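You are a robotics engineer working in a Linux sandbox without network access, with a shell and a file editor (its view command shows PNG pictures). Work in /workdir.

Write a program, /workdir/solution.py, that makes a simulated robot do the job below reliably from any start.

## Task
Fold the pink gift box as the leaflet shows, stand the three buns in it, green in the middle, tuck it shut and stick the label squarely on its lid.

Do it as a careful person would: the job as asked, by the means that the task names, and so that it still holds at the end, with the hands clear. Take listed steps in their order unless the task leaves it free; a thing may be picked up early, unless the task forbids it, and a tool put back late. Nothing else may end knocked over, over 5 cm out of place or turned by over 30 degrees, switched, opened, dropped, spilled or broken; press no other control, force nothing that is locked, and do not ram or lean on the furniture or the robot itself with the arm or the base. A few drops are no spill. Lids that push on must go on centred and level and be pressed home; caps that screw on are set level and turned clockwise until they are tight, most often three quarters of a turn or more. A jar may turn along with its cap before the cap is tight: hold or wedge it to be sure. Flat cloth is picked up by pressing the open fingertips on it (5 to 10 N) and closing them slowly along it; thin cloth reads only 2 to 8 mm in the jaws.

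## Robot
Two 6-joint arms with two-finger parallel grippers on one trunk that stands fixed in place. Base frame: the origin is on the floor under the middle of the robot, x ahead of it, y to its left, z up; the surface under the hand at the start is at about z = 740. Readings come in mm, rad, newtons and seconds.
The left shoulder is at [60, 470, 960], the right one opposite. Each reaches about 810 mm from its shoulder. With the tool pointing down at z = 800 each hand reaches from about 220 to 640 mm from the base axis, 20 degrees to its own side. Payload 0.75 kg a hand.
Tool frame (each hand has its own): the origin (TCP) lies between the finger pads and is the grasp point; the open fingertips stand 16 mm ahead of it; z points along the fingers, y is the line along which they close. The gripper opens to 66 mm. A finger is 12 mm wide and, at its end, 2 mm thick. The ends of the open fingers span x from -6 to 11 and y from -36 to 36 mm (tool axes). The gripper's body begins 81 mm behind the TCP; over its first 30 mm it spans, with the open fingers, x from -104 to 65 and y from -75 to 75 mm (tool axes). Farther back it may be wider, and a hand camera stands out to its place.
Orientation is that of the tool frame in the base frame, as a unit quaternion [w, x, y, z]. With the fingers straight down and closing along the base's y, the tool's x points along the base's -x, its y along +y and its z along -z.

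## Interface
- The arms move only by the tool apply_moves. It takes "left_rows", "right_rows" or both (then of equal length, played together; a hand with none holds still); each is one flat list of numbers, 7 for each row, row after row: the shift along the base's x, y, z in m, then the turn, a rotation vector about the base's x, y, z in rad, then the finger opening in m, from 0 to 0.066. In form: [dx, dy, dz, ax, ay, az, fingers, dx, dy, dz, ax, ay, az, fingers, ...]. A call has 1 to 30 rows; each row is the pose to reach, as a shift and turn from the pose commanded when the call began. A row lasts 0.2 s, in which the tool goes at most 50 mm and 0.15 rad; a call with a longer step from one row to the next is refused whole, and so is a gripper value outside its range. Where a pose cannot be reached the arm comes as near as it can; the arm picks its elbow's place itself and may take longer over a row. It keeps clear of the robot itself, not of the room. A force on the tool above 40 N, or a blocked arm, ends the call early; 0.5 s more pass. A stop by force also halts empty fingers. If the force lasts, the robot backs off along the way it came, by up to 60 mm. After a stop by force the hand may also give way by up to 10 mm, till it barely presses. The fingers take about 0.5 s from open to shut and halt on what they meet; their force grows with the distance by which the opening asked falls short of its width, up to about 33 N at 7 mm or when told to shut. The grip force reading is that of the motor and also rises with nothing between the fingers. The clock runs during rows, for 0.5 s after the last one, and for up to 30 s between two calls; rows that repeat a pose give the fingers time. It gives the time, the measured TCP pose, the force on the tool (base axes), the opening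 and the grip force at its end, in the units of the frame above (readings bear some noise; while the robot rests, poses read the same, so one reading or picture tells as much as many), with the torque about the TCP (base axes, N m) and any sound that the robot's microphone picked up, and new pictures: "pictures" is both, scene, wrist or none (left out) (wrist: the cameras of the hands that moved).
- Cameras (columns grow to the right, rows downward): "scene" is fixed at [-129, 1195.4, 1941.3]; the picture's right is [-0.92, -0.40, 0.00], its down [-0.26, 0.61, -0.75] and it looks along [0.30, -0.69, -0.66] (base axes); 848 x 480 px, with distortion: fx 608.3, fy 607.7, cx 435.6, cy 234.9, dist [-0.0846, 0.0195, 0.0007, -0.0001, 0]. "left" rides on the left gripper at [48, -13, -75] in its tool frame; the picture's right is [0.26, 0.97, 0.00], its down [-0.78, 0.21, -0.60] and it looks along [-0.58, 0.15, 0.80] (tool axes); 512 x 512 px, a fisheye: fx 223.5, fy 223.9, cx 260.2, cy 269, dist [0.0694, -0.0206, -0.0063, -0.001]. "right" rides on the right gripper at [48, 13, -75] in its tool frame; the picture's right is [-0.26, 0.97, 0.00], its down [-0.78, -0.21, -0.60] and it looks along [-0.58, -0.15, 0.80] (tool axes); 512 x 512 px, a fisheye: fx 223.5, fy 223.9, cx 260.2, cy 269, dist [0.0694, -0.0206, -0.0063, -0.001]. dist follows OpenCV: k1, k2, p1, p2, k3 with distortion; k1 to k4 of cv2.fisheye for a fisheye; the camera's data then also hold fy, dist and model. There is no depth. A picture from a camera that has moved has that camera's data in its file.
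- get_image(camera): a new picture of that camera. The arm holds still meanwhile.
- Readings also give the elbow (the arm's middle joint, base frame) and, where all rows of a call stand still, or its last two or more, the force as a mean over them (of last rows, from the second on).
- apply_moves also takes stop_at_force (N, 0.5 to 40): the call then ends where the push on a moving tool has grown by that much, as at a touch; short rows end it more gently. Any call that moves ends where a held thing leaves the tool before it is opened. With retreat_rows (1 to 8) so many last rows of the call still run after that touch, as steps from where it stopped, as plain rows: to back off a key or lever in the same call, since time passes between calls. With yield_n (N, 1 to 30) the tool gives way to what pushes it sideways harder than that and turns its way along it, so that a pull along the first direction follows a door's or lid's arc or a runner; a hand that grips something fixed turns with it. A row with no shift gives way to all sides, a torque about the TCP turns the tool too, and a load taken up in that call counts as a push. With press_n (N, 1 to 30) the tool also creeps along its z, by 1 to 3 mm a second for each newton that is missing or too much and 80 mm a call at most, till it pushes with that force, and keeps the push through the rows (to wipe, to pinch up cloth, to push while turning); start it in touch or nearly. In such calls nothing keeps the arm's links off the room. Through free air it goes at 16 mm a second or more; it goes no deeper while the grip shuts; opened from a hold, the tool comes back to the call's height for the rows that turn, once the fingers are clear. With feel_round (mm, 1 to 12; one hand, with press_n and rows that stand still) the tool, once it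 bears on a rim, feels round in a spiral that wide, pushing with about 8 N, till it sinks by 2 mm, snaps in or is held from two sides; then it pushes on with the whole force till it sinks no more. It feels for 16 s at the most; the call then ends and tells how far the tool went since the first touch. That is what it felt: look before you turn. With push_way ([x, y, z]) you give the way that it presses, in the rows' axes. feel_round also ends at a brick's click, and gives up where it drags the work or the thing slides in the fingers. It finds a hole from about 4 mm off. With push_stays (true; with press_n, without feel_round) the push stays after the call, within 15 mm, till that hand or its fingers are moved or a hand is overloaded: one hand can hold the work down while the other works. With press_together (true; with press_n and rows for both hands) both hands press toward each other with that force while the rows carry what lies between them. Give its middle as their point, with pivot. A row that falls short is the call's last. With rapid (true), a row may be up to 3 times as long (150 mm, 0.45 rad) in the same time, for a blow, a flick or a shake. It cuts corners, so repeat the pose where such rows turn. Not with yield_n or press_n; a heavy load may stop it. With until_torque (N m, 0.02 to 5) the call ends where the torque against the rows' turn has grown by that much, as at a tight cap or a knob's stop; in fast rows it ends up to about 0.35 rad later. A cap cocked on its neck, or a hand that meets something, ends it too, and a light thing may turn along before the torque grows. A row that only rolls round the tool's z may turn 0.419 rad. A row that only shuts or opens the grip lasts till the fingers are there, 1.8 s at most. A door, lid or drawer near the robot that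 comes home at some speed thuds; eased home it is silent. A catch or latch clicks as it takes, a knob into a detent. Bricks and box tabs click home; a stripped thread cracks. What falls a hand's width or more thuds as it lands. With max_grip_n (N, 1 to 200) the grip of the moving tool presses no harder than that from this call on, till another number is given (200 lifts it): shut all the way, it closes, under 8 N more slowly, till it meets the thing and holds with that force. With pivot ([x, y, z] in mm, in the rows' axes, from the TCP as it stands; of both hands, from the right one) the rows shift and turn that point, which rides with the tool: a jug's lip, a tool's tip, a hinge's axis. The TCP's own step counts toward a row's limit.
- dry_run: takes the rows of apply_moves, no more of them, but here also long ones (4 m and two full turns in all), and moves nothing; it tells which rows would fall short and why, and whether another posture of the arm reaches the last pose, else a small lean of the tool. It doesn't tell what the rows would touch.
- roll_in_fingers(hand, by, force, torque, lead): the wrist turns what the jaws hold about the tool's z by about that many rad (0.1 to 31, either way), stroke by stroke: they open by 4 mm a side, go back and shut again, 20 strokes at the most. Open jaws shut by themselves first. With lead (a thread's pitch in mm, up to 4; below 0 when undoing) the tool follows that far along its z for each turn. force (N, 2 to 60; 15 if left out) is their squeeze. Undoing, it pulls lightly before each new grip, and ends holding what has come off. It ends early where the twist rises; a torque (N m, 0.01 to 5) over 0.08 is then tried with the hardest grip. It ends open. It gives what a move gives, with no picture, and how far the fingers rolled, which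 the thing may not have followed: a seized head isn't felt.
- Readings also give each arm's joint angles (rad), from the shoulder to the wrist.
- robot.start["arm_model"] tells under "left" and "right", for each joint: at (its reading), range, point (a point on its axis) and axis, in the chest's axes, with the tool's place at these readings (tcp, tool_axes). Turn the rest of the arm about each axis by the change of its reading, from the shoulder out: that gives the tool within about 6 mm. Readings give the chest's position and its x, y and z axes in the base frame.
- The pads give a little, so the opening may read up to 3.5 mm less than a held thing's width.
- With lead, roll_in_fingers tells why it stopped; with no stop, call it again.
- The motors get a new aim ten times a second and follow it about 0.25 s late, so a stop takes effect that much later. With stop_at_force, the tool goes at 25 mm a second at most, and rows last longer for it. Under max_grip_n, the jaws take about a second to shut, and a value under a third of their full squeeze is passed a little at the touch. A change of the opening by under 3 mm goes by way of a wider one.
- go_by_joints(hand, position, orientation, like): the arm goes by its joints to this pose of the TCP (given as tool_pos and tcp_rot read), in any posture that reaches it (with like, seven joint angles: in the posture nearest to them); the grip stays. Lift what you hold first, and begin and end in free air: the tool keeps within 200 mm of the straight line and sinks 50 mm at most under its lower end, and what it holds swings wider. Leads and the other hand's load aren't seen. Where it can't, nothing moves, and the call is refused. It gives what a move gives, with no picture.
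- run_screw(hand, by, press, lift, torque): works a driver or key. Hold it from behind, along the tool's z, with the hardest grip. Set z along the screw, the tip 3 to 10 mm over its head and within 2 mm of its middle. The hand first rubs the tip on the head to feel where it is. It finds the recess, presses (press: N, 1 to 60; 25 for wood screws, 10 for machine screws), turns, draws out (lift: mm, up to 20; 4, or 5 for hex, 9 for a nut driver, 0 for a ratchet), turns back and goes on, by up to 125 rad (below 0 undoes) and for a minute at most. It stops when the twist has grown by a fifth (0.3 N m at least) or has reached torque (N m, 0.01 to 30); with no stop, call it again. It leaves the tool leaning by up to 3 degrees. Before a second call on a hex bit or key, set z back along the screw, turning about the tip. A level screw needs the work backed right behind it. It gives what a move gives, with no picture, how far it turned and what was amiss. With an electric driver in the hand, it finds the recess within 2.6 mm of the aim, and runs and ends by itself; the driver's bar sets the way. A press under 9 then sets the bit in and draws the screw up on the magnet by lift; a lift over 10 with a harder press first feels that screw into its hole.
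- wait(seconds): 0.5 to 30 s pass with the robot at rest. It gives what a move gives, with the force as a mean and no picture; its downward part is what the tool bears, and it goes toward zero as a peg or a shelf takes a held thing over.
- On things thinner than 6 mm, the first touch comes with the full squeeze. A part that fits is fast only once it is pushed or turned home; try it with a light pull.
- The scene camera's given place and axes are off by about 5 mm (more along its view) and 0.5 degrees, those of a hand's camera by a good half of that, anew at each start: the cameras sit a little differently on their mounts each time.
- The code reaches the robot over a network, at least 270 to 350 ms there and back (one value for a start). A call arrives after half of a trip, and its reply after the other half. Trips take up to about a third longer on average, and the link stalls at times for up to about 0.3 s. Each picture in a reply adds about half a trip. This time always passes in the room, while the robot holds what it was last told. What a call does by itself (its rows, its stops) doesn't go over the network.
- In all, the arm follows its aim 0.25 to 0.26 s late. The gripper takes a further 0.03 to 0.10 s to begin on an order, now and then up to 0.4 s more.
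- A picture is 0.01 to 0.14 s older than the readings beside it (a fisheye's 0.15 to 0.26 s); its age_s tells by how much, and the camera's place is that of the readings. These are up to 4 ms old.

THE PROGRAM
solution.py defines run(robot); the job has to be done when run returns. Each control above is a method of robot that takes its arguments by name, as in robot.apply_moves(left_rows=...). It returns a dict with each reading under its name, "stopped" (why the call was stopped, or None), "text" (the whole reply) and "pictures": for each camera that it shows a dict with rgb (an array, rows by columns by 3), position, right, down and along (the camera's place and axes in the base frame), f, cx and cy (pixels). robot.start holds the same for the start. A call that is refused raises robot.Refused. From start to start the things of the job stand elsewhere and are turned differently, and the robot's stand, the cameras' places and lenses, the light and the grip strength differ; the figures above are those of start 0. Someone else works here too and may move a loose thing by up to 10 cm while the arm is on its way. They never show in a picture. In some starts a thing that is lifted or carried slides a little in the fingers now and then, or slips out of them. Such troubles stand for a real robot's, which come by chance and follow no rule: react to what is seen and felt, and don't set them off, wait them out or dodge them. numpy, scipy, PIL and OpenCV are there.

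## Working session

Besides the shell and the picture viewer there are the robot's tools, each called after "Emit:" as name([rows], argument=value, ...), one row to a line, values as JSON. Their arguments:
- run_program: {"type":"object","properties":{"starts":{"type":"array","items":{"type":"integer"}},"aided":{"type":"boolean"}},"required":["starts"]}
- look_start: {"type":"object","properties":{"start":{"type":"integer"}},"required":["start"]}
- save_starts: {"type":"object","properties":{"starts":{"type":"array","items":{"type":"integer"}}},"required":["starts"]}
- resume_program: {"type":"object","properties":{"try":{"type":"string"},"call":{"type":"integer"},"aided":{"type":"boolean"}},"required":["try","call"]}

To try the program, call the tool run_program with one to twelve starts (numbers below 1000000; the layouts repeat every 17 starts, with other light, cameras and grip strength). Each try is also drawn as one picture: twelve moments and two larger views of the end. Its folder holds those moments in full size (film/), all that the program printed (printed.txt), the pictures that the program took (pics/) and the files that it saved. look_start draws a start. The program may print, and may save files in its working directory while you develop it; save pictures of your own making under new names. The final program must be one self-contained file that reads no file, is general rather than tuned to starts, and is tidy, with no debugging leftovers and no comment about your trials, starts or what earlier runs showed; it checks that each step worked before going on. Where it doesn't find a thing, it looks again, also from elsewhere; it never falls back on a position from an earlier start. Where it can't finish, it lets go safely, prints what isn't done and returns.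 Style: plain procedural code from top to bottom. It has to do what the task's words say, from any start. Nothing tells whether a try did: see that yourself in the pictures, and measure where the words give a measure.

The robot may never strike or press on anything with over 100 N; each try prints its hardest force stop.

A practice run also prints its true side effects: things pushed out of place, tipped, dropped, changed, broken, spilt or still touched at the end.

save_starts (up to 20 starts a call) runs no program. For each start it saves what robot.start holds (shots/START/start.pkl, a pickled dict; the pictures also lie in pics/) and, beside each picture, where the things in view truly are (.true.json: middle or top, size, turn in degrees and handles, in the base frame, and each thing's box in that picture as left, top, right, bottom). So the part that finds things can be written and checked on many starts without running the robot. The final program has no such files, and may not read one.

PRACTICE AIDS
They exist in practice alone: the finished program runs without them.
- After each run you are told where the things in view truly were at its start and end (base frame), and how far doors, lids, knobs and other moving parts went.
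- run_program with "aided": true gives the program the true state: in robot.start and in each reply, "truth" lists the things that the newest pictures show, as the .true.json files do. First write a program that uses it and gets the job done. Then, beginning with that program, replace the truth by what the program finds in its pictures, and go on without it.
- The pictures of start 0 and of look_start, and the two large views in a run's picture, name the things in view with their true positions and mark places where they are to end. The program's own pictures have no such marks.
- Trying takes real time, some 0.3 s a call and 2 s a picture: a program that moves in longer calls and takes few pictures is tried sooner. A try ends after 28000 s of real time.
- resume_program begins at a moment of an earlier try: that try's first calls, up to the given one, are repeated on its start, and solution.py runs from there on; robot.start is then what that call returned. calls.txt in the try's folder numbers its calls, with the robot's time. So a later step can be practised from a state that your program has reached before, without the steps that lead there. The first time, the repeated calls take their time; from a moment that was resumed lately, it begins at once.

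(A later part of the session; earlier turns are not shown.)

```bash
cd /workdir && cat src/10_arm.py
```

```text
import re

import cv2
import numpy as np
from scipy.spatial.distance import cdist
from scipy.spatial.transform import Rotation

HANDS = ("left", "right")
SIDE = {"left": 1, "right": -1}
OTHER = {"left": "right", "right": "left"}
TABLE = 740.0
UP = np.array([0.0, 0.0, 1.0])
DOWN = np.diag([-1.0, 1.0, -1.0])

# The arm: link lengths (mm), joint limits (rad), friction dead bands (rad), give (rad per N mm).
UPPER, KNEE = np.hypot(300, 59.55), np.arctan2(59.55, 300)
FORE, HAND = 300.0, 199.7
TIP = np.array([3.0, 0.0, 16.0])
Q_LOW = np.array([-3.0, -1.78, 0.32, -3.0, -1.8, -3.0])
Q_HIGH = np.array([3.0, 1.2, 3.05, 3.0, 2.16, 3.0])
DEAD_BAND = np.array([4.6, 11.7, 7.1, 1.5, 1.1, 4.5]) / 1000
GIVE = 1 / np.array([43e3, 200e3, 170e3, 78e3, 37e3, 10.4e3])

# What the program knows: the robot, its last reply, both arms, the box.
W = {}


class Trouble(Exception):
    """A step did not work out."""


# ---------------------------------------------------------------- geometry

def rot_y(a):
    c, s = np.cos(a), np.sin(a)
    return np.array([[c, 0, s], [0, 1, 0], [-s, 0, c]])


def rot_z(a):
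    c, s = np.cos(a), np.sin(a)
    return np.array([[c, -s, 0], [s, c, 0], [0, 0, 1]])


def ry(deg):
    return rot_y(np.radians(deg))


def rz(deg):
    return rot_z(np.radians(deg))


def turn(vector):
    return cv2.Rodrigues(np.asarray(vector, float))[0]


def turn_of(R):
    return Rotation.from_matrix(R).as_rotvec()


def vec(*values):
    return np.array(values, float)


def norm(v):
    return np.linalg.norm(v, axis=-1)


def unit(v):
    return v / (norm(v)[..., None] + 1e-12)


def aim(heading, lean, roll=0):
    """Fingers leaning from straight down toward a heading; at roll 0 the camera trails them."""
    return rz(heading) @ ry(-lean) @ DOWN @ rz(roll)


# ---------------------------------------------------------------- kinematics

def chain(hand, q):
    """TCP, tool axes, joint points and joint axes of the nominal arm."""
    s = -SIDE[hand]
    shoulder = vec(60, -470 * s, 960)
    A = rot_z(s * q[0])
    B = A @ rot_y(q[1])
    C = B @ rot_y(q[2])
    D = C @ rot_z(s * q[3])
    E = D @ rot_y(q[4])
    R = E @ rot_z(s * q[5])
    elbow = shoulder + B @ vec(59.55, 0, 300)
    wrist = elbow + C[:, 2] * FORE
    points = np.array([shoulder, shoulder, elbow, wrist, wrist, wrist])
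    axes = np.array([s * A[:, 2], B[:, 1], C[:, 1], s * C[:, 2], D[:, 1], s * E[:, 2]])
    return wrist + R[:, 2] * HAND, R, points, axes


def jacobian(hand, q, ahead=(0, 0, 0)):
    p, R, points, axes = chain(hand, q)
    return np.vstack([np.cross(axes, p + R @ ahead - points).T, axes.T])


def nominal_joints(hand, p, R):
    """Joints of the nominal arm for a TCP pose, in both postures of the wrist."""
    s = -SIDE[hand]
    w = p - R[:, 2] * HAND - vec(60, -470 * s, 960)
    c = (w @ w - UPPER ** 2 - FORE ** 2) / (2 * UPPER * FORE)
    if abs(c) > 1:
        return []
    bend = np.arccos(c)
    pitch = np.arctan2(np.hypot(w[0], w[1]), w[2]) - np.arctan2(FORE * np.sin(bend), UPPER + FORE * c)
    yaw = np.arctan2(w[1], w[0])
    M = (rot_z(yaw) @ rot_y(pitch + bend)).T @ R
    return [vec(s * yaw, pitch - KNEE, bend + KNEE, s * np.arctan2(f * M[1, 2], f * M[0, 2]),
                f * np.arccos(np.clip(M[2, 2], -1, 1)), s * np.arctan2(f * M[2, 1], -f * M[2, 0]))
            for f in (1, -1)]


def sag(hand, q):
    """How far each joint rests beyond its command under the arm's weight."""
    _, R, points, axes = chain(hand, q)
    lever = np.cross(-UP, axes)
    return (lever @ R[:, 0] * vec(0, -0.6, 1.2, -1.4, -1.0, -4.2)
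            + lever @ R[:, 2] * vec(0, 2.2, 3.1, 10.3, 5.9, 0)
            + lever @ (points[3] - points[2]) * vec(0, 12.7, 7.4, 0, 0, 0) / 300
            + lever @ (points[2] - points[0]) * vec(0, 14.6, 0, 0, 0, 0) / 300) / 1000


def tip_pose(hand, q, cal=None):
    """True fingertip pose at joint readings q.

    cal: joint offsets (0:6, mrad), shift and turn of the arm's foot (6:12), of its camera (12:18).
    """
    cal = W[hand]["cal"] if cal is None else cal
    p, R = chain(hand, q + cal[:6] / 1000)[:2]
    B, foot = turn(cal[9:12] / 1000), vec(60, 470 * SIDE[hand], 830)
    return foot + cal[6:9] + B @ (p + R @ TIP - foot), B @ R


def postures(hand, p, R):
    """All joint readings that put the true fingertips at a pose."""
    cal = W[hand]["cal"]
    B, foot = turn(cal[9:12] / 1000), vec(60, 470 * SIDE[hand], 830)
    both = nominal_joints(hand, foot + B.T @ (p - R @ TIP - foot - cal[6:9]), B.T @ R)
    return [q for q in (q - cal[:6] / 1000 for q in both) if (q > Q_LOW).all() and (q < Q_HIGH).all()]


def joints_for(hand, p, R, near):
    """The posture for a pose that is nearest to `near`, or None if the pose is out of reach."""
    return min(postures(hand, p, R), key=lambda q: np.abs(q - near).sum(), default=None)


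def read_tcp(reply, hand):
    w, x, y, z = reply[hand + "_tcp_rot"]
    return vec(*reply[hand + "_tool_pos"]), Rotation.from_quat([x, y, z, w]).as_matrix()


def read_joints(reply, hand):
    """The joint readings, sharpened by the finer reading of the tool's pose."""
    q = np.delete(vec(*reply[hand + "_joint angles"]), 2)
    p, R = chain(hand, q)[:2]
    p_read, R_read = read_tcp(reply, hand)
    weight = vec(6, 6, 6, 800, 800, 800)
    J = jacobian(hand, q) * weight[:, None]
    miss = np.r_[p_read - p, turn_of(R_read @ R.T)] * weight
    return q + np.linalg.solve(J.T @ J + np.eye(6) * 1400 ** 2, J.T @ miss)


# ---------------------------------------------------------------- motion

def begin(robot):
    W.clear()
    W.update(robot=robot, folds=dict.fromkeys(NAMES[1:], 0.0), doubts=set(), fixed=set(), things={}, buns=[],
             clicked=False, label="on its feeder")
    for hand in HANDS:
        q = read_joints(robot.start, hand)
        W[hand] = dict(cal=np.zeros(18), goal=q, gap=66.0, push=np.zeros(3), trim=np.zeros(6),
                       way=np.zeros(6), command=(chain(hand, q - sag(hand, q))[0], DOWN), drift=0)
    take_reply(robot.start)


def take_reply(reply):
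    W["reply"] = reply
    for hand in HANDS:
        W[hand]["q"] = read_joints(reply, hand)


def tip(hand):
    """Where the fingertips are."""
    return tip_pose(hand, W[hand]["q"])


def goal(hand):
    """Where the fingertips were last sent."""
    return tip_pose(hand, W[hand]["goal"])


def command_for(hand, q, way, push):
    """The TCP command under which the joints come to q and the fingertips push as told."""
    load = GIVE * (jacobian(hand, q, TIP)[:3].T @ push)
    ordered = q + DEAD_BAND * way - sag(hand, q) + load + W[hand]["trim"]
    return chain(hand, np.clip(ordered, Q_LOW - 0.03, Q_HIGH + 0.015))[:2]


def step_toward(start, end):
    """The pose on the way from start to end that one row can reach."""
    shift, swing = end[0] - start[0], turn_of(end[1] @ start[1].T)
    part = 1 / max(norm(shift) / 49, norm(swing) / 0.145, 1)
    return start[0] + part * shift, turn(part * swing) @ start[1]


def play(tracks, hold=0, **options):
    """Send rows of (joints, gap, push) per hand. A hand without a track rests in its dead band."""
    count, first = max(len(track) for track in tracks.values()) + hold, 0
    while first < count:
        rows, end = {}, min(first + 30, count)
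        for hand in HANDS:
            arm = W[hand]
            if hand not in tracks:
                if not arm["way"].any() or options.get("pictures") == "wrist":
                    continue
                arm["way"] = np.zeros(6)
            track = tracks.get(hand) or [(arm["goal"], arm["gap"], arm["push"])]
            p0, R0 = arm["command"]
            rows[hand + "_rows"] = []
            for k in range(first, end):
                q, arm["gap"], arm["push"] = track[min(k, len(track) - 1)]
                arm["way"] = np.clip(arm["way"] + (q - arm["goal"]) / 0.0006, -1, 1)
                arm["goal"] = q
                p, R = arm["command"] = step_toward(arm["command"], command_for(hand, q, arm["way"], arm["push"]))
                row = np.r_[(p - p0) / 1000, turn_of(R @ R0.T), np.clip(arm["gap"], 0, 66) / 1000]
                rows[hand + "_rows"] += row.tolist()
        reply = W["robot"].apply_moves(**rows, **{k: v for k, v in options.items() if end == count or k != "pictures"})
        options.pop("max_grip_n", None)
        take_reply(reply)
        W["clicked"] |= "click" in str(reply.get("heard"))
        why = reply["stopped"] or " ".join(reply[key] for key in reply if "out of reach" in key)
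        # Card that springs off a finger also ends a call; the rest of the rows is then sent again.
        loose = "bun's place" not in W and re.search(r"row (\d+).*held thing left", why)
        if why:
            # A stop sets the commands of both arms to where they stand, so a holding hand must press anew.
            tracks = {hand: tracks.get(hand, []) for hand in HANDS}
            for hand in HANDS:
                arm = W[hand]
                arm.update(drift=0, trim=np.zeros(6))
                arm["command"] = command_for(hand, arm["q"], np.zeros(6), np.zeros(3))
                if not loose:
                    arm.update(goal=arm["q"], way=np.zeros(6), push=np.zeros(3))
        if why and not loose:
            raise Trouble("the arm stopped: " + why)
        first = first + int(loose.group(1)) if loose else end
        count += bool(loose) and first >= count
    return reply


def pose(p=None, R=None, gap=None, push=(0, 0, 0)):
    """A waypoint for the fingertips; what is left out stays as it is."""
    return dict(p=p, R=R, gap=gap, push=vec(*push))


def plan(paths, speed, begins=None):
    """Rows along straight lines through each hand's waypoints; hands reach their n-th together."""
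    tracks = {hand: [] for hand in paths}
    begins = begins or {hand: W[hand]["goal"] for hand in paths}
    state = {hand: (*tip_pose(hand, q), W[hand]["gap"], W[hand]["push"], q) for hand, q in begins.items()}
    for k in range(max(len(path) for path in paths.values())):
        ends, steps = {}, 1
        for hand, path in paths.items():
            point, (p0, R0, gap0, push0, _) = path[min(k, len(path) - 1)], state[hand]
            p, R, gap = (old if point[key] is None else point[key]
                         for key, old in (("p", p0), ("R", R0), ("gap", gap0)))
            ends[hand] = (p, R, gap, point["push"])
            steps = max(steps, norm(p - p0) / (0.2 * speed), norm(turn_of(R @ R0.T)) / 0.1,
                        abs(gap - gap0) / (0.4 * speed), norm(point["push"] - push0) / 4)
        steps = int(np.ceil(steps - 1e-6))
        for hand, (p, R, gap, push) in ends.items():
            p0, R0, gap0, push0, q = state[hand]
            swing = turn_of(R @ R0.T)
            for t in np.arange(1, steps + 1) / steps:
                after = joints_for(hand, p0 + (p - p0) * t, turn(swing * t) @ R0, q)
                if after is None or np.abs(after - q).max() > 0.7:
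                    raise Trouble("the %s hand cannot reach %s" % (hand, np.round(p0 + (p - p0) * t)))
                q = after
                tracks[hand].append((q, gap0 + (gap - gap0) * t, push0 + (push - push0) * t))
            state[hand] = (p, R, gap, push, q)
    return tracks


def move(hand, *path, speed=100, **options):
    return play(plan({hand: path}, speed), **options)


def move_both(paths, speed=100, **options):
    return play(plan(paths, speed), **options)


def posture_for(hand, path):
    """The posture at a path's first waypoint from which the hand best follows the rest."""
    best, lowest = None, np.inf
    for q in postures(hand, path[0]["p"], path[0]["R"]):
        try:
            rows = np.array([row[0] for row in plan({hand: path}, 200, {hand: q})[hand]])
        except Trouble:
            continue
        room = np.minimum(rows - Q_LOW, Q_HIGH - rows)[:, 3:].min()
        cost = np.abs(q - W[hand]["goal"]).sum() + 2 * abs(q[3]) + 30 * max(0.3 - room, 0)
        if cost < lowest:
            best, lowest = q, cost
    if best is None:
        raise Trouble("the %s hand cannot work at %s" % (hand, np.round(path[0]["p"])))
    return best


def free_way(hand, end, bulge, steps):
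    """Joints on the way to a posture: the wrist turns evenly, the fingertips keep to a bulged line."""
    start, rows = W[hand]["goal"], []
    a, b = tip_pose(hand, start)[0], tip_pose(hand, end)[0]
    knots = [start, end]
    if start[4] * end[4] < 0:
        # The arm follows through the stretched wrist only while the joints on both sides of it stand still.
        stretched = start + (end - start) * start[4] / (start[4] - end[4])
        knots[1:1] = [stretched + np.eye(6)[4] * np.clip(q[4], -0.2, 0.2) for q in knots]
    times = np.r_[0, np.cumsum(norm(np.diff(knots, axis=0) * (0, 0, 0, 1, 2, 1)) + 1e-6)]
    for t in np.arange(1, steps + 1) / steps:
        part = t * t * (3 - 2 * t) if bulge.any() else t
        q = vec(*[np.interp(part * times[-1], times, joint) for joint in np.transpose(knots)])
        line = a + (b - a) * part + bulge * (1 - (2 * t - 1) ** 4)
        for _ in range(4):
            J = jacobian(hand, q, TIP)[:3, :3]
            q[:3] += np.linalg.solve(J.T @ J + np.eye(3) * 30 ** 2, J.T @ (line - tip_pose(hand, q)[0]))
            q = np.clip(q, Q_LOW, Q_HIGH)
        rows.append(q)
    return rows


def best_bulge(hand, end):
    """The smallest detour that keeps the hand clear of things."""
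    things, s = obstacles(hand), SIDE[hand]
    best = (-np.inf, None)
    for bulge in ((0, 0, 0), (0, 0, 40), (-40, 0, 30), (0, 50 * s, 30), (0, 0, 90), (-80, 0, 50), (0, 100 * s, 50),
                  (-70, 80 * s, 50), (0, 0, 150), (-60, 60 * s, 140), (0, 0, 210)):
        room = [clearance(hand, q, things) for q in [W[hand]["goal"]] + free_way(hand, end, vec(*bulge), 36)]
        best = max(best, (min(room[1:-1]), bulge))
        if best[0] >= min(room[0] - 2, room[-1] - 2, 20):
            break
    if best[0] < 5: print("tight travel", hand, best, room[0], room[-1])  # DEV
    return vec(*best[1])


def travel(paths, again=2, **options):
    """Go through free air to each path's first waypoint, in the posture that suits the rest of the path."""
    ends = {hand: posture_for(hand, path) for hand, path in paths.items()}
    bulges = {hand: best_bulge(hand, end) for hand, end in ends.items()}
    steps = 2
    for hand, end in ends.items():
        rows = [W[hand]["goal"]] + free_way(hand, end, bulges[hand], 16)
        for q0, q in zip(rows, rows[1:]):
            (p0, R0), (p, R) = tip_pose(hand, q0), tip_pose(hand, q)
            steps = max(steps, 16 * max(norm(p - p0) / 36, norm(turn_of(R @ R0.T)) / 0.115, np.abs(q - q0).max() / 0.2))
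    tracks = {}
    for hand, end in ends.items():
        gap = W[hand]["gap"] if paths[hand][0]["gap"] is None else paths[hand][0]["gap"]
        tracks[hand] = [(q, gap, np.zeros(3)) for q in free_way(hand, end, bulges[hand], int(np.ceil(steps)))]
        W[hand]["trim"] = np.zeros(6)
    try:
        reply = play(tracks, **options)
    except Trouble:
        # An arm that halts where its wrist is stretched can go on from there.
        if not again or W["reply"]["stopped"] or min(abs(W[hand]["q"][4]) for hand in ends) > 0.15:
            raise
        return travel(paths, again - 1, **options)
    for hand in ends:
        learn_command(hand)
    return reply


def learn_command(hand):
    """In free air, what the hand misses its goal by tells where the robot's own command stands."""
    arm = W[hand]
    arm["drift"] += 1
    gain = max(1 / arm["drift"], 0.15)
    (p, R), (p_goal, R_goal) = chain(hand, arm["q"])[:2], chain(hand, arm["goal"])[:2]
    arm["command"] = (arm["command"][0] + gain * (p - p_goal),
                      turn(gain * turn_of(R @ R_goal.T)) @ arm["command"][1])
    if abs(arm["q"][3] - arm["goal"][3]) > 0.15: print("wrist off", hand, arm["q"].round(2).tolist(), arm["goal"].round(2).tolist())  # DEV
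    if abs(arm["q"][3] - arm["goal"][3]) > 1.5:
        arm["goal"] = arm["q"]
        raise Trouble("the %s wrist has taken another posture" % hand)


def settle(*hands, within=0.7, tries=3):
    """Trim the command until the hands, which must be free to move, stand at their goals."""
    for _ in range(tries):
        off = [hand for hand in hands if norm(tip(hand)[0] - goal(hand)[0]) > within]
        if not off:
            return
        for hand in off:
            arm = W[hand]
            miss = arm["goal"] - arm["q"]
            back = miss * arm["way"] <= 0
            arm["trim"] = arm["trim"] + np.where(back, 0.5, 0.7) * miss * (np.abs(arm["way"]) > 0.5)
            arm["way"] = np.where(back, np.clip(miss / 0.001, -1, 1), arm["way"])
        play({hand: [] for hand in off}, hold=1)
```

```bash
cd /workdir && cat src/30_box.py src/50_buns.py
```

```text
# ---------------------------------------------------------------- the box as hinged panels

def cos(deg):
    return np.cos(np.radians(deg))


def sin(deg):
    return np.sin(np.radians(deg))


def oblong(x0, x1, y0, y1):
    return [(x0, y0), (x1, y0), (x1, y1), (x0, y1)]


def list_panels():
    """Name: parent, a point of the hinge, the way out from it and the outline, all in the flat blank."""
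    flap = [(208.5, 87.8), (239, 87.8), (246, 86.5), (253, 82), (258, 75), (260, 66)]
    panels = {
        "floor": (None, (0, 0), (1, 0), oblong(-51.5, 51.5, -103.5, 103.5)),
        "front wall": ("floor", (-51.5, 0), (-1, 0), oblong(-110, -51.5, -101, 101)),
        "back wall": ("floor", (51.5, 0), (1, 0), oblong(51.5, 110, -101, 101)),
        "lid": ("back wall", (110, 0), (1, 0), oblong(110, 208.5, -93.2, 93.2)),
        "tuck flap": ("lid", (208.5, 0), (1, 0), [(x, -y) for x, y in flap] + flap[::-1])}
    ear = [(55, 100), (107.5, 100), (106, 123), (92, 147.7), (58.5, 147.7), (55, 144)]
    wing = [(112, 92), (202.5, 92), (185, 141.3), (154.5, 141.3), (131, 125.5), (119.5, 112), (114, 104)]
    for side, s in SIDE.items():
        for name, parent, hinge, outline in (
                ("front ear", "front wall", 100, [(-x, y) for x, y in ear[::-1]]),
                ("back ear", "back wall", 100, ear),
                ("lid wing", "lid", 92, wing),
                ("outer wall", "floor", 103.5, oblong(-53.3, 53.3, 103.5, 161.5)),
                ("wall top", side + " outer wall", 161.5, oblong(-49, 49, 161.5, 168)),
                ("inner wall", side + " wall top", 168, [(-49, 168), (49, 168), (46, 224.2), (-46, 224.2)])):
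            panels[side + " " + name] = (parent, (0, s * hinge), (0, s), [(x, s * y) for x, y in outline[::s]])
    return {name: (parent, vec(*hinge, CARD / 2), vec(*out, 0), np.array(outline, float))
            for name, (parent, hinge, out, outline) in panels.items()}


PANELS = list_panels()


def panel_frame(name, folds):
    """Shift and turn that take a panel's points from the flat blank into the box's axes."""
    parent, hinge, out, _ = PANELS[name]
    if parent is None:
        return np.zeros(3), np.eye(3)
    shift, R = panel_frame(parent, folds)
    fold = turn(np.cross(out, UP) * np.radians(folds.get(name, 0)))
    return shift + R @ (hinge - fold @ hinge), R @ fold


# ---------------------------------------------------------------- poses in the box's axes
# Both hands use the same figures: y and all azimuths count toward the hand's own side.

def grip_axes(wrist, lean, camera):
    """Tool axes with the wrist leaning toward one azimuth and the camera facing out at another."""
    return rz(wrist) @ ry(lean) @ rz(camera - 180 - wrist) @ DOWN


def at(hand, point, R=None, gap=None, push=(0, 0, 0), finger=0):
    """A waypoint in the box's axes. With finger = +1 or -1 the point is that fingertip's inner edge."""
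    origin, B = box_frame(W["place"])
    mirror = np.diag([1.0, SIDE[hand], 1.0])
    B = B @ mirror
    point = vec(*point) - (finger * gap / 2 * R[:, 1] if finger else 0)
    return pose(origin + B @ point, None if R is None else B @ R @ mirror, gap, B @ vec(*push))


def in_box(hand, p):
    origin, B = box_frame(W["place"])
    return (p - origin) @ B * vec(1, SIDE[hand], 1)


# ---------------------------------------------------------------- keeping clear

def panel_samples(outline, step):
    low, high = outline.min(0) + 0.5, outline.max(0) - 0.5
    grid = [np.linspace(a, b, int((b - a) / step) + 2) for a, b in zip(low, high)]
    return np.array([(x, y, CARD / 2) for x in grid[0] for y in grid[1]
                     if cv2.pointPolygonTest(outline.astype(np.float32), (x, y), True) > -3])


def hand_balls(hand, q, gap=None):
    """The gripper as balls (x, y, z, radius): fingers, rail, cameras, body and what it carries."""
    half = (W[hand]["gap"] if gap is None else gap) / 2
    balls = [(0, s * (half + r / 2), -back, r) for s in (1, -1) for back, r in ((6, 7), (22, 12), (45, 19), (78, 26))]
    balls += [(x, y, -105, 17) for x in (-16, 16) for y in (-64, -40, 40, 64)]
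    balls += [(45, y, -100, 20) for y in (-12, 12)] + [(x, 0, -132, 33) for x in (-50, -85)]
    balls += [(0, 0, -back, 42) for back in (130, 175, 220)]
    balls += [(0, 0, -8, 28)] * int(W["reply"][hand + "_finger_gap"] > W[hand]["gap"] + 8)
    balls, (p, R) = np.array(balls, float), tip_pose(hand, q)
    return np.c_[p + balls[:, :3] @ R.T, balls[:, 3]]


def obstacles(hand):
    """The other hand, the box and the loose things as balls."""
    balls = [hand_balls(OTHER[hand], W[OTHER[hand]]["goal"])] + list(W["things"].values())
    balls += [[np.r_[p + 14 * UP, 28]] for _, p in W["buns"]]
    if "place" in W:
        origin, B = box_frame(W["place"])
        for name, (_, _, _, outline) in PANELS.items():
            shift, P = panel_frame(name, W["folds"])
            points = origin + (shift + panel_samples(outline, 14) @ P.T) @ B.T
            balls.append(np.c_[points, np.full(len(points), 3)])
    return np.vstack(balls)


def clearance(hand, q, things, gap=None):
    """The room between a hand and those things, the robot's own plate and the leaflet's stand."""
    balls = hand_balls(hand, q, gap)
    x, y, z, r = balls.T
    plate = np.maximum(x - 185, z - 835)
    stand = np.maximum(0.9 * (650 - x) + 0.4 * (z - TABLE), np.abs(y - 60) - 230)
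    return ((np.minimum(np.minimum(plate, stand), (cdist(balls[:, :3], things[:, :3]) - things[:, 3]).min(1))) - r).min()


# ---------------------------------------------------------------- buns

CARRY = 14
TRAY_PLACE = vec(326, 0, 15)


def over_table(hand, x, y):
    """A pose from which a hand's camera looks straight down on a place."""
    return pose(vec(x, y - 40 * SIDE[hand], 925), aim(-90 * SIDE[hand], 0), 66)


def survey_buns(count):
    """Find so many buns on the table, outside the box."""
    found = []
    for x, y in ((430, 310), (330, 390), (520, 370), (480, 190), (320, 200), (420, 500)):
        travel({"left": [over_table("left", x, y)]})
        for colour, p, plain in find_buns(look("left"), level_grid(190, 730, 40, 600, TABLE + RIM, 2)):
            boxed = (np.abs(in_box("left", p)[:2]) < (60, 110)).all()
            if plain > 0.25 and not boxed and all(norm(p - other) > 35 for _, other in found):
                found.append((colour, p))
        print("buns", found)  # DEV
        if len(found) >= count:
            W["buns"] = found
            return
    raise Trouble("only %d of %d buns are seen standing on the table" % (len(found), count))


def at_bun(p, heading, up=0, gap=66, force=0):
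    """A waypoint with the pads on the rim of the case of a bun that stands at p."""
    return pose(p + vec(4 * cos(heading), 4 * sin(heading), 12.5 + up), aim(heading, 27), gap, -force * UP)


def bun_heading(p):
    """The heading from which the hand best reaches a bun's place on the table."""
    things, best = obstacles("left"), (-np.inf, None)
    for heading in range(-150, 121, 10):
        points = [at_bun(p, heading, up) for up in (0, 50, 100)]
        for q in postures("left", points[0]["p"], points[0]["R"]):
            rows = [joints_for("left", point["p"], point["R"], q) for point in points]
            if all(row is not None and row[4] * q[4] > 0 for row in rows):
                room = min(min((row - Q_LOW).min(), (Q_HIGH - row).min(), abs(row[4])) for row in rows)
                best = max(best, (min(clearance("left", q, things), 15) + 50 * min(room, 0.3) - abs(heading) / 60, heading))
    if best[1] is None:
        raise Trouble("a bun's place is out of reach")
    return best[1]


def holds_bun():
    return "bun's place" in W and W["reply"]["left_finger_gap"] > 33


def holds_rim():
    return W["reply"]["left_finger_gap"] > 49


def demand_bun(p, heading):
    """Go on only while the pads are on the rim of the case; a bun that has slid is to be stood down at p."""
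    W["bun's place"] = (p, heading)
    if not holds_rim():
        raise Trouble("a bun has slipped in the fingers")


def pick_bun(k):
    """Grip the k-th bun on the table by its case and lift it."""
    colour, p = W["buns"].pop(k)
    heading = bun_heading(p)
    travel({"left": [at_bun(p, heading, z) for z in (70, 35, 0)]})
    for _ in range(4):
        move("left", at_bun(p, heading, 35))
        settle("left", within=1.2)
        near = [q for seen, q, plain in find_buns(look("left"), plane_grid(p + RIM * UP, np.eye(3), 70, 70, 1.5))
                if seen == colour and plain > 0.2 and norm(q - p) < 32]
        print("bun at", p, [q - p for q in near])  # DEV
        if not near:
            raise Trouble("a bun is no longer where it was")
        off, p = norm(near[0] - p), near[0]
        if off < 8:
            break
    move("left", at_bun(p, heading, 28), at_bun(p, heading), speed=60)
    settle("left", within=3.5, tries=1)
    W["bun's place"] = (p, heading)
    move("left", at_bun(p, heading, 0, 30), hold=4, max_grip_n=7)
    where("left", "gripped")  # DEV
    move("left", at_bun(p, heading, CARRY, 30), hold=1)
    demand_bun(p, heading)


def stand_bun(p, heading, up=CARRY, rise=60):
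    """Bring the held bun above p and stand it there; one that has slid in the fingers hangs lower."""
    travel({"left": [at_bun(p, heading, z, 30) for z in (up, -1, rise)]})
    settle("left", within=1.0 if up > 30 else 4.0, tries=2)
    if not holds_bun():
        raise Trouble("a bun has slipped from the fingers")
    low = -1 if holds_rim() else 8
    move("left", at_bun(p, heading, low + 5, 30), at_bun(p, heading, low, 30), speed=50)
    where("left", "down")  # DEV
    del W["bun's place"]
    gap = min(W["reply"]["left_finger_gap"] + 3.5, 56)
    move("left", at_bun(p, heading, low, gap), hold=2, max_grip_n=200)
    move("left", *[at_bun(p, heading, *step) for step in ((low + 10, gap), (low + 26, 60), (rise, 60))], speed=50)


def box_bun(y, up):
    """Bring the held bun low over the table, lift it just over the side wall, and stand it at y in the box."""
    heading = W["place"][2]
    beside, outside, inside, low, end = (at("left", (*spot, CARD))["p"]
                                         for spot in ((26, 182), (-3, 140), (-7, 56), (-7, 43), (1, y)))
    path = [at_bun(p, heading, z, 30) for p, z in ((beside, CARRY), (outside, 73), (inside, 73), (low, up), (end, up), (end, 0))]
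    travel({"left": path})
    demand_bun(beside - CARD * UP, heading)
    move("left", path[1], speed=110)
    demand_bun(beside - CARD * UP, heading)
    move("left", *path[2:5], speed=110)
    stand_bun(end, heading, up, 85)


def in_the_way(p):
    return p[1] < W["first place"][1] + (325 if 380 < p[0] < 600 else 262)


def clear_buns():
    """Stand the buns that would be in the way of the folding farther out on the table."""
    for _ in range(4):
        survey_buns(3)
        near = [k for k, (_, p) in enumerate(W["buns"]) if in_the_way(p)]
        if not near:
            return
        k = max(near, key=lambda k: W["buns"][k][1][1])
        p, others = W["buns"][k][1], [q for j, (_, q) in enumerate(W["buns"]) if j != k]
        spots = [vec(x, y, TABLE) for x in range(270, 581, 10) for y in range(320, 461, 10)]
        spot = min((q for q in spots if not any(in_the_way(q + (x, -14, 0)) for x in (-14, 14))
                    and all(norm(q - other) > 90 for other in others)), key=lambda q: norm(q - p))
        pick_bun(k)
        stand_bun(spot, bun_heading(spot))
    raise Trouble("the buns are still in the way")


def boxed_buns():
    """Look into the box: the buns in it from right to left, each as y and colour."""
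    travel({"left": [at_bun(at("left", (-8, 0, CARD))["p"], W["place"][2], 105)]})
    locate("left")
    travel({"left": [at_bun(at("left", (-8, 0, CARD))["p"], W["place"][2], 105)]})
    origin, B = box_frame(W["place"])
    buns = find_buns(look("left"), plane_grid(origin + (CARD + RIM) * UP, B, 60, 110, 1.5))
    print("boxed", [(c, in_box("left", p), round(s, 2)) for c, p, s in buns]); tbuns()  # DEV
    return sorted((in_box("left", p)[1], colour) for colour, p, plain in buns if plain > 0.2)


def spread_buns(y):
    """Part the two outer buns with the backs of the fingers."""
    p, heading = at("left", (1, y, CARD))["p"], W["place"][2]
    move("left", at_bun(p, heading, 60, 0), at_bun(p, heading, 0, 0))
    settle("left")
    p = at("left", (1, 0, CARD))["p"]
    move("left", at_bun(p, heading, 0, 53), speed=20, hold=1)
    move("left", at_bun(p, heading, 0, 40), at_bun(p, heading, 95, 40))


def close_up_bun(y):
    """Nudge an outer bun toward the middle, out of the way of the lid's wing."""
    s = np.sign(y)
    R = ry(-27) @ grip_axes(90, -12 * s, 180)
    move("left", *[at("left", (4, s * y, z), R, 0) for y, z in ((abs(y) + 10, 95), (abs(y) + 23, 31))])
    settle("left")
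    move("left", *[at("left", (4, s * y, z), R, 0) for y, z in ((77, 31), (80, 34), (68, 95))], speed=30)


def centre_tray(far, turned):
    place_tray("left" if W["place"][1] > -70 else "right", TRAY_PLACE, far, turned)
    park("right")


def box_buns():
    for _ in range(10):
        centre_tray(20, 7)
        buns = boxed_buns()
        ys, colours = [y for y, _ in buns], [colour for _, colour in buns]
        if colours == ["purple", "green", "purple"]:
            if max(-ys[0], ys[2]) < 60:
                return
            close_up_bun(max(ys, key=abs))
        elif "green" in colours:
            raise Trouble("the green bun is not in the middle")
        elif len(ys) == 2 and (ys[1] - ys[0] < 108 or abs(sum(ys)) > 14):
            spread_buns(np.mean(ys))
        else:
            colour, y = ("green", np.mean(ys)) if len(ys) == 2 else ("purple", 43 if ys and ys[0] < 0 else -43)
            if len(W["buns"]) != 3 - len(ys):
                survey_buns(3 - len(ys))
            pick_bun([seen for seen, _ in W["buns"]].index(colour))
            box_bun(y, 54 if ys and max(ys) > -15 else CARRY)
    raise Trouble("the buns do not stand in a row")
```

```bash
cd /workdir && cat src/60_lid.py src/75_run.py; grep -n "^def " src/40_fold.py src/35_fit.py
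```

```text
# ---------------------------------------------------------------- the lid

WINGS = ("left lid wing", "right lid wing")


def both_hands(waypoint, *steps):
    return {hand: [waypoint(hand, *step) for step in steps] for hand in HANDS}


def wing_pinch(hand, angle, gap=0, back=0):
    R = rz(angle) @ grip_axes(90, 60, 90)
    point = vec(52.5, 92, 116) + rz(angle) @ vec(0, 21, 0) - back * R[:, 2]
    return with_folds(hand, {"left lid wing": angle}, at(hand, point, R, gap))


def wing_squeeze(hand, angle, out=0):
    """One finger behind the upright lid, the other on the wing's outside."""
    point = vec(52.5, 92 + out, 116) + rz(angle) @ vec(np.interp(angle, (30, 90), (3.5, 1.5)), 37, 0)
    R = grip_axes(90, 65, 90)
    gap = np.interp(angle, (95, 125), (66, 54)) - point[0]
    force = np.interp(angle, (45, 90, 140), (0, 1.6, 2.2)) * (out <= 0)
    return with_folds(hand, {"left lid wing": angle}, at(hand, point, R, gap, (0, -force, 0), -np.sign(R[0, 1])))


def bend_wings():
    arrive(both_hands(wing_pinch, (0, 50, 60), (0,), (45,), (88,)))
    W["doubts"] |= set(WINGS)
    move_both(both_hands(wing_pinch, (0, 50), (0,)), hold=3)
    where("left", "wings pinched"); where("right")  # DEV
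    move_both(both_hands(wing_pinch, *zip(np.linspace(0, 88, 12))), hold=10)
    where("left", "wings bent"); where("right")  # DEV
    move_both(both_hands(wing_pinch, *zip(np.linspace(88, 48, 6)), (48, 30), (48, 30), (48, 30, 55)))
    W["folds"].update(dict.fromkeys(WINGS, 47))


def crease_wings(peak=142):
    start = min(W["folds"][wing] for wing in WINGS)
    paths = both_hands(wing_squeeze, (start, 35), (start, 8), *zip(np.linspace(start, peak, 12)), (peak, -6))
    arrive(paths)
    W["doubts"] |= set(WINGS)
    move_both(paths, speed=40)
    where("left", "wings squeezed"); where("right")  # DEV
    rest(6)
    R = grip_axes(90, 65, 90)
    move_both({hand: [wing_squeeze(hand, a, 1) for a in np.linspace(peak, 100, 4)]
               + [at(hand, (27, y, 116), R, 66) for y in (100, 160)] for hand in HANDS}, speed=60)
    W["folds"].update(dict.fromkeys(WINGS, 87))


def flap_pinch(angle, gap=0, back=0):
    R = ry(-angle) @ grip_axes(90, 57, 90)
    point = vec(52.5 + angle / 15, 0, 158.5) + ry(-angle) @ vec(0, 0, 27) - back * R[:, 2]
    return with_folds("right", {"tuck flap": angle}, at("right", point, R, gap, -UP * (gap == 0) * angle / 20))


def bend_flap(peak=100):
    arrive({"right": [flap_pinch(0, 50, 60)] + [flap_pinch(a) for a in np.linspace(0, peak, 5)]})
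    W["doubts"].add("tuck flap")
    move("right", flap_pinch(0, 50), flap_pinch(0), hold=3)
    where("right", "flap pinched")  # DEV
    move("right", *[flap_pinch(a) for a in np.linspace(0, peak, 12)], hold=5)
    where("right", "flap bent")  # DEV
    move("right", *[flap_pinch(a) for a in np.linspace(peak, 54, 6)], flap_pinch(54, 1), flap_pinch(54, 30), flap_pinch(54, 30),
         flap_pinch(54, 30, 60))
    W["folds"]["tuck flap"] = 50


def lid_axes(lid, lean):
    return ry(-lean) @ grip_axes(90, max(32 - lid / 2, 4), 90)


def lid_cage(lid, flap, reach, more=0, off=0):
    """The right hand astride the lid's front corner: one fingertip on the tuck flap, one on the lid."""
    folds = {"back wall": 90, "lid": lid, "tuck flap": flap}
    R = lid_axes(lid, np.clip(lid + flap / 2 - 86, -6, 26))
    front = -np.sign(R[0, 1])
    (shift, P), L = panel_frame("tuck flap", folds), panel_frame("lid", folds)[1]
    point = shift + P @ vec(208.5 + reach, 0, -1.5)
    gap = ((point - vec(51.5, 0, 60)) @ L[:, 2] + 3 - max(flap - 85, 0) / 10) / max(front * R[:, 1] @ L[:, 2], 0.1)
    push = P[:, 2] * (max(flap - 52, 0) / 19 + more) + L[:, 2] * lid / 35
    return with_folds("right", folds, at("right", point - off * P[:, 2], R, np.clip(gap + max(40 - lid, 0), 0, 66), push * (off == 0), front))


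def on_lid(lid, lean, gap, press=0, off=0):
    folds = {"back wall": 90, "lid": lid, "tuck flap": 100}
    (shift, P), R = panel_frame("lid", folds), lid_axes(lid, lean)
    return with_folds("right", folds, at("right", shift + P @ vec(176, 0, -1.5 - off), R, gap, P[:, 2] * press, np.sign(R[0, 1])))


def back_stop(force=0, off=0):
    return at("left", (57 + off, 8, 48 + off), grip_axes(44, 58, 330), 0, (-force, 0, 0))


def tuck_flap():
    """Draw the lid down by its flap, curl the flap under, and lead it in behind the front wall."""
    def curl(steps, more, hold=0):
        move_both({"right": [lid_cage(*step, more) for step in steps],
                   "left": [back_stop(max(step[1] - 75, 0) / 18 + more) for step in steps]}, speed=40, hold=hold)
        where("right", "curl"); where("left")  # DEV

    lid, flap = W["folds"]["lid"], W["folds"]["tuck flap"]
    start, half_shut, curled, tucked = (lid, flap, 29), (max(lid, 49), flap + 16, 34), (49, 113, 35), (67, 111, 33)
    down = [lid_cage(*start, 0, off) for off in (20, 6)] + [lid_cage(*step) for step in np.linspace(start, half_shut, 8)]
    travel({"left": [back_stop(0, 30), back_stop()]})
    arrive({"right": down + [lid_cage(*tucked)]})
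    move("left", back_stop())
    where("left", "stop")  # DEV
    W["doubts"] |= {"lid", "tuck flap"}
    move("right", *down[1:], speed=50)
    where("right", "lid down")  # DEV
    curl(np.linspace(half_shut, curled, 8), 0.3)
    # The soft arms give way to the flap; they push harder until they are as close together as they should be.
    more = 0.3
    while more < 1 and sum(SIDE[hand] * (in_box(hand, tip(hand)[0]) - in_box(hand, goal(hand)[0]))[0] for hand in HANDS) > 3:
        more += 0.3
        curl([curled], more, 1)
    curl(np.linspace(curled, tucked, 5), more)
    gap = W["right"]["gap"]
    move_both({"right": [on_lid(a, lean, gap, 3) for a, lean in ((71, 16), (76, 5), (82, -3))], "left": [back_stop()]}, speed=40)


def press_lid():
    gap = W["right"]["gap"]
    move("right", on_lid(90, -5, gap, 3), on_lid(91, -5, gap, 5), speed=40)
    where("right", "shut")  # DEV
    rest(8)
    move("right", *[on_lid(90, -5, gap, 0, off) for off in (0, 10, 40, 100)], speed=50)
    W["folds"].update({"lid": 91, "tuck flap": 88})


def fold_lid():
    """Bend the tuck flap and both wings of the upright lid."""
    if max(W["folds"][wing] for wing in WINGS) < 20:
        centre_tray(28, 8)
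    if W["folds"]["tuck flap"] < 35:
        park("left")
        bend_flap()
        locate("right")
        demand("tuck flap", 35)
    if min(W["folds"][wing] for wing in WINGS) < 30:
        bend_wings()
        locate_wings()
        for wing in WINGS:
            demand(wing, 30)
    if min(W["folds"][wing] for wing in WINGS) < 78:
        crease_wings()
        locate_wings()
        for wing in WINGS:
            demand(wing, 78)


def locate_wings():
    for hand in HANDS:
        W["doubts"] = {hand + " lid wing"}
        locate(hand, 1)


def shut_lid():
    if W["folds"]["lid"] < 68:
        tuck_flap()
        press_lid()
        move("left", back_stop(0, 5), back_stop(0, 40), speed=50)
        park("left")
    elif W["folds"]["lid"] < 78:
        path = [on_lid(W["folds"]["lid"], -5, 0, 0, off) for off in (40, 4)]
        arrive({"right": path})
        move("right", path[1])
        press_lid()
    W["doubts"] = {"lid", "tuck flap"}
    locate("right")
    demand("lid", 78)
    W["folds"].update({"lid": 91, "tuck flap": 88})


# ---------------------------------------------------------------- the job

def survey():
    calibrate()
    survey_label()
    place = W["place"]
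    for W["place"] in [vec(372, y, 0) for y in range(45, 96, 5)]:
        if all(clearance("right", q, W["things"]["feeder"]) > 10
               for point in scoop_path("right") for q in postures("right", point["p"], point["R"])):
            break
    W["first place"], W["place"] = W["place"], place
    print("side y", W["first place"]); tlocate_off()  # DEV


def back_off():
    """Stop pressing, stand a held bun down, let go of the card, and get both hands clear."""
    if holds_bun():
        stand_bun(*W["bun's place"])
    W.pop("bun's place", None)
    for hand in sorted(HANDS, key=lambda hand: W[hand]["push"][2], reverse=True):
        p, R = goal(hand)
        gap = 0 if has_label(hand) else min(W["reply"][hand + "_finger_gap"] + 14, 66)
        play({hand: [(W[hand]["goal"], width, np.zeros(3)) for width in (W[hand]["gap"], gap)]}, hold=4, max_grip_n=200)
        for way in (40 * UP - 70 * R[:, 2], 90 * UP, 30 * UP):
            try:
                move(hand, pose(p + way), speed=70)
                break
            except Trouble:
                continue
    for hand in HANDS:
        park(hand)


def persist(step):
    """Do a step; when it goes wrong, back off, look at the box afresh and try again. Tells whether it is done."""
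    for attempt in range(8):
        try:
            if attempt:
                back_off()
            if attempt and step is not survey:
                locate(HANDS[attempt == 2], 2)
            step()
            return True
        except (Trouble, W["robot"].Refused) as trouble:
            print("Trouble:", trouble)
    return False


STEPS = (("find the blank and the label", survey),
         ("make room for the folding", clear_buns),
         ("fold the front wall", fold_front_wall),
         ("fold the back wall", fold_back_wall),
         ("fold the right side", lambda: fold_side("right")),
         ("fold the left side", lambda: fold_side("left")),
         ("stand the buns in the box", box_buns),
         ("fold the lid's flap and wings", fold_lid),
         ("tuck the box shut", shut_lid),
         ("stick the label on", stick_label))


def run(robot):
    begin(robot)
    note_cameras()
    for k, (_, step) in enumerate(STEPS):
        if not persist(step):
            print("Not done:", "; ".join(name for name, _ in STEPS[k:]))
            break
    try:
        back_off()
    except (Trouble, robot.Refused) as trouble:
        print("The hands may not be clear:", trouble)
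src/40_fold.py:5:def rest(seconds):
src/40_fold.py:9:def on_card(hand, x, y, R, gap, above=0, force=0):
src/40_fold.py:15:def hold_down(hand, x, y, R, force=17, gap=66, above=80):
src/40_fold.py:22:def let_go(hand, rise=70):
src/40_fold.py:27:def pry(hand, name, hinge, out, length, camera, angle):
src/40_fold.py:61:def on_panel(hand, name, folds, point, R=None, gap=None, push=(0, 0, 0), finger=0):
src/40_fold.py:67:def slide(place):
src/40_fold.py:85:def place_blank(place, far, turned):
src/40_fold.py:98:def on_wall(wall, angle, point, R, gap, most, force):
src/40_fold.py:106:def front_pinch(angle, gap=0, back=0):
src/40_fold.py:111:def back_pinch(angle, gap=0, back=0):
src/40_fold.py:116:def ear_pinch(wall, ear, gap=0, back=0, finger=0):
src/40_fold.py:122:def demand_card(hand, name):
src/40_fold.py:127:def swing(pinch, start, end, **options):
src/40_fold.py:131:def crease_wall(pinch, wall, ear, start, peak):
src/40_fold.py:143:def scoop_front_wall():
src/40_fold.py:167:def fold_front_wall():
src/40_fold.py:186:def raise_back_wall():
src/40_fold.py:205:def grip_back_wall(angle):
src/40_fold.py:213:def leave_back_wall():
src/40_fold.py:217:def fold_back_wall():
src/40_fold.py:239:def side_place(hand):
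src/40_fold.py:244:def fold_ear(hand, wall, peak=142):
src/40_fold.py:266:def on_inner_wall(outer, inner, off=0, reach=36):
src/40_fold.py:273:def under_side(hand, outer, inner, lean, gap, force=0, off=0, up=0):
src/40_fold.py:279:def scoop_path(hand):
src/40_fold.py:287:def lift_side(hand):
src/40_fold.py:299:def side_axes(lean):
src/40_fold.py:305:def on_side(hand, z, gap=0, force=0):
src/40_fold.py:309:def roll_side(hand):
src/40_fold.py:350:def stroke_side(hand, grip):
src/40_fold.py:358:def press_tab(hand):
src/40_fold.py:368:def carry_box(hand, place):
src/40_fold.py:377:def place_tray(hand, place, far=12, turned=4):
src/40_fold.py:386:def fold_side(hand):
src/40_fold.py:419:def square_walls():
src/40_fold.py:435:def lock_side(hand):
src/35_fit.py:12:def map_panels():
src/35_fit.py:21:def list_edges():
src/35_fit.py:45:def panel_poses(state):
src/35_fit.py:54:def face_points(view, shifts, turns):
src/35_fit.py:61:def seen_edges(view, state):
src/35_fit.py:89:def add_card_channels(view):
src/35_fit.py:104:def find_edges(view, edges, reach):
src/35_fit.py:123:def cover_score(view, state):
src/35_fit.py:132:def state_score(views, state, reach=3):
src/35_fit.py:141:def refine_state(views, state, spread, reaches):
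src/35_fit.py:158:def scan_hinge(views, state, name):
src/35_fit.py:165:def climb_place(views, state, step):
src/35_fit.py:175:def search_place(views, state):
src/35_fit.py:183:def fit_box(views, state, starts):
src/35_fit.py:198:def box_state():
src/35_fit.py:202:def is_free(hand, point, room=12):
src/35_fit.py:207:def lookouts(hand):
src/35_fit.py:216:def locate(hand, moves=0):
src/35_fit.py:244:def arrive(paths):
src/35_fit.py:255:def is_off(place, far, turned):
src/35_fit.py:259:def demand(name, low, high=200):
```

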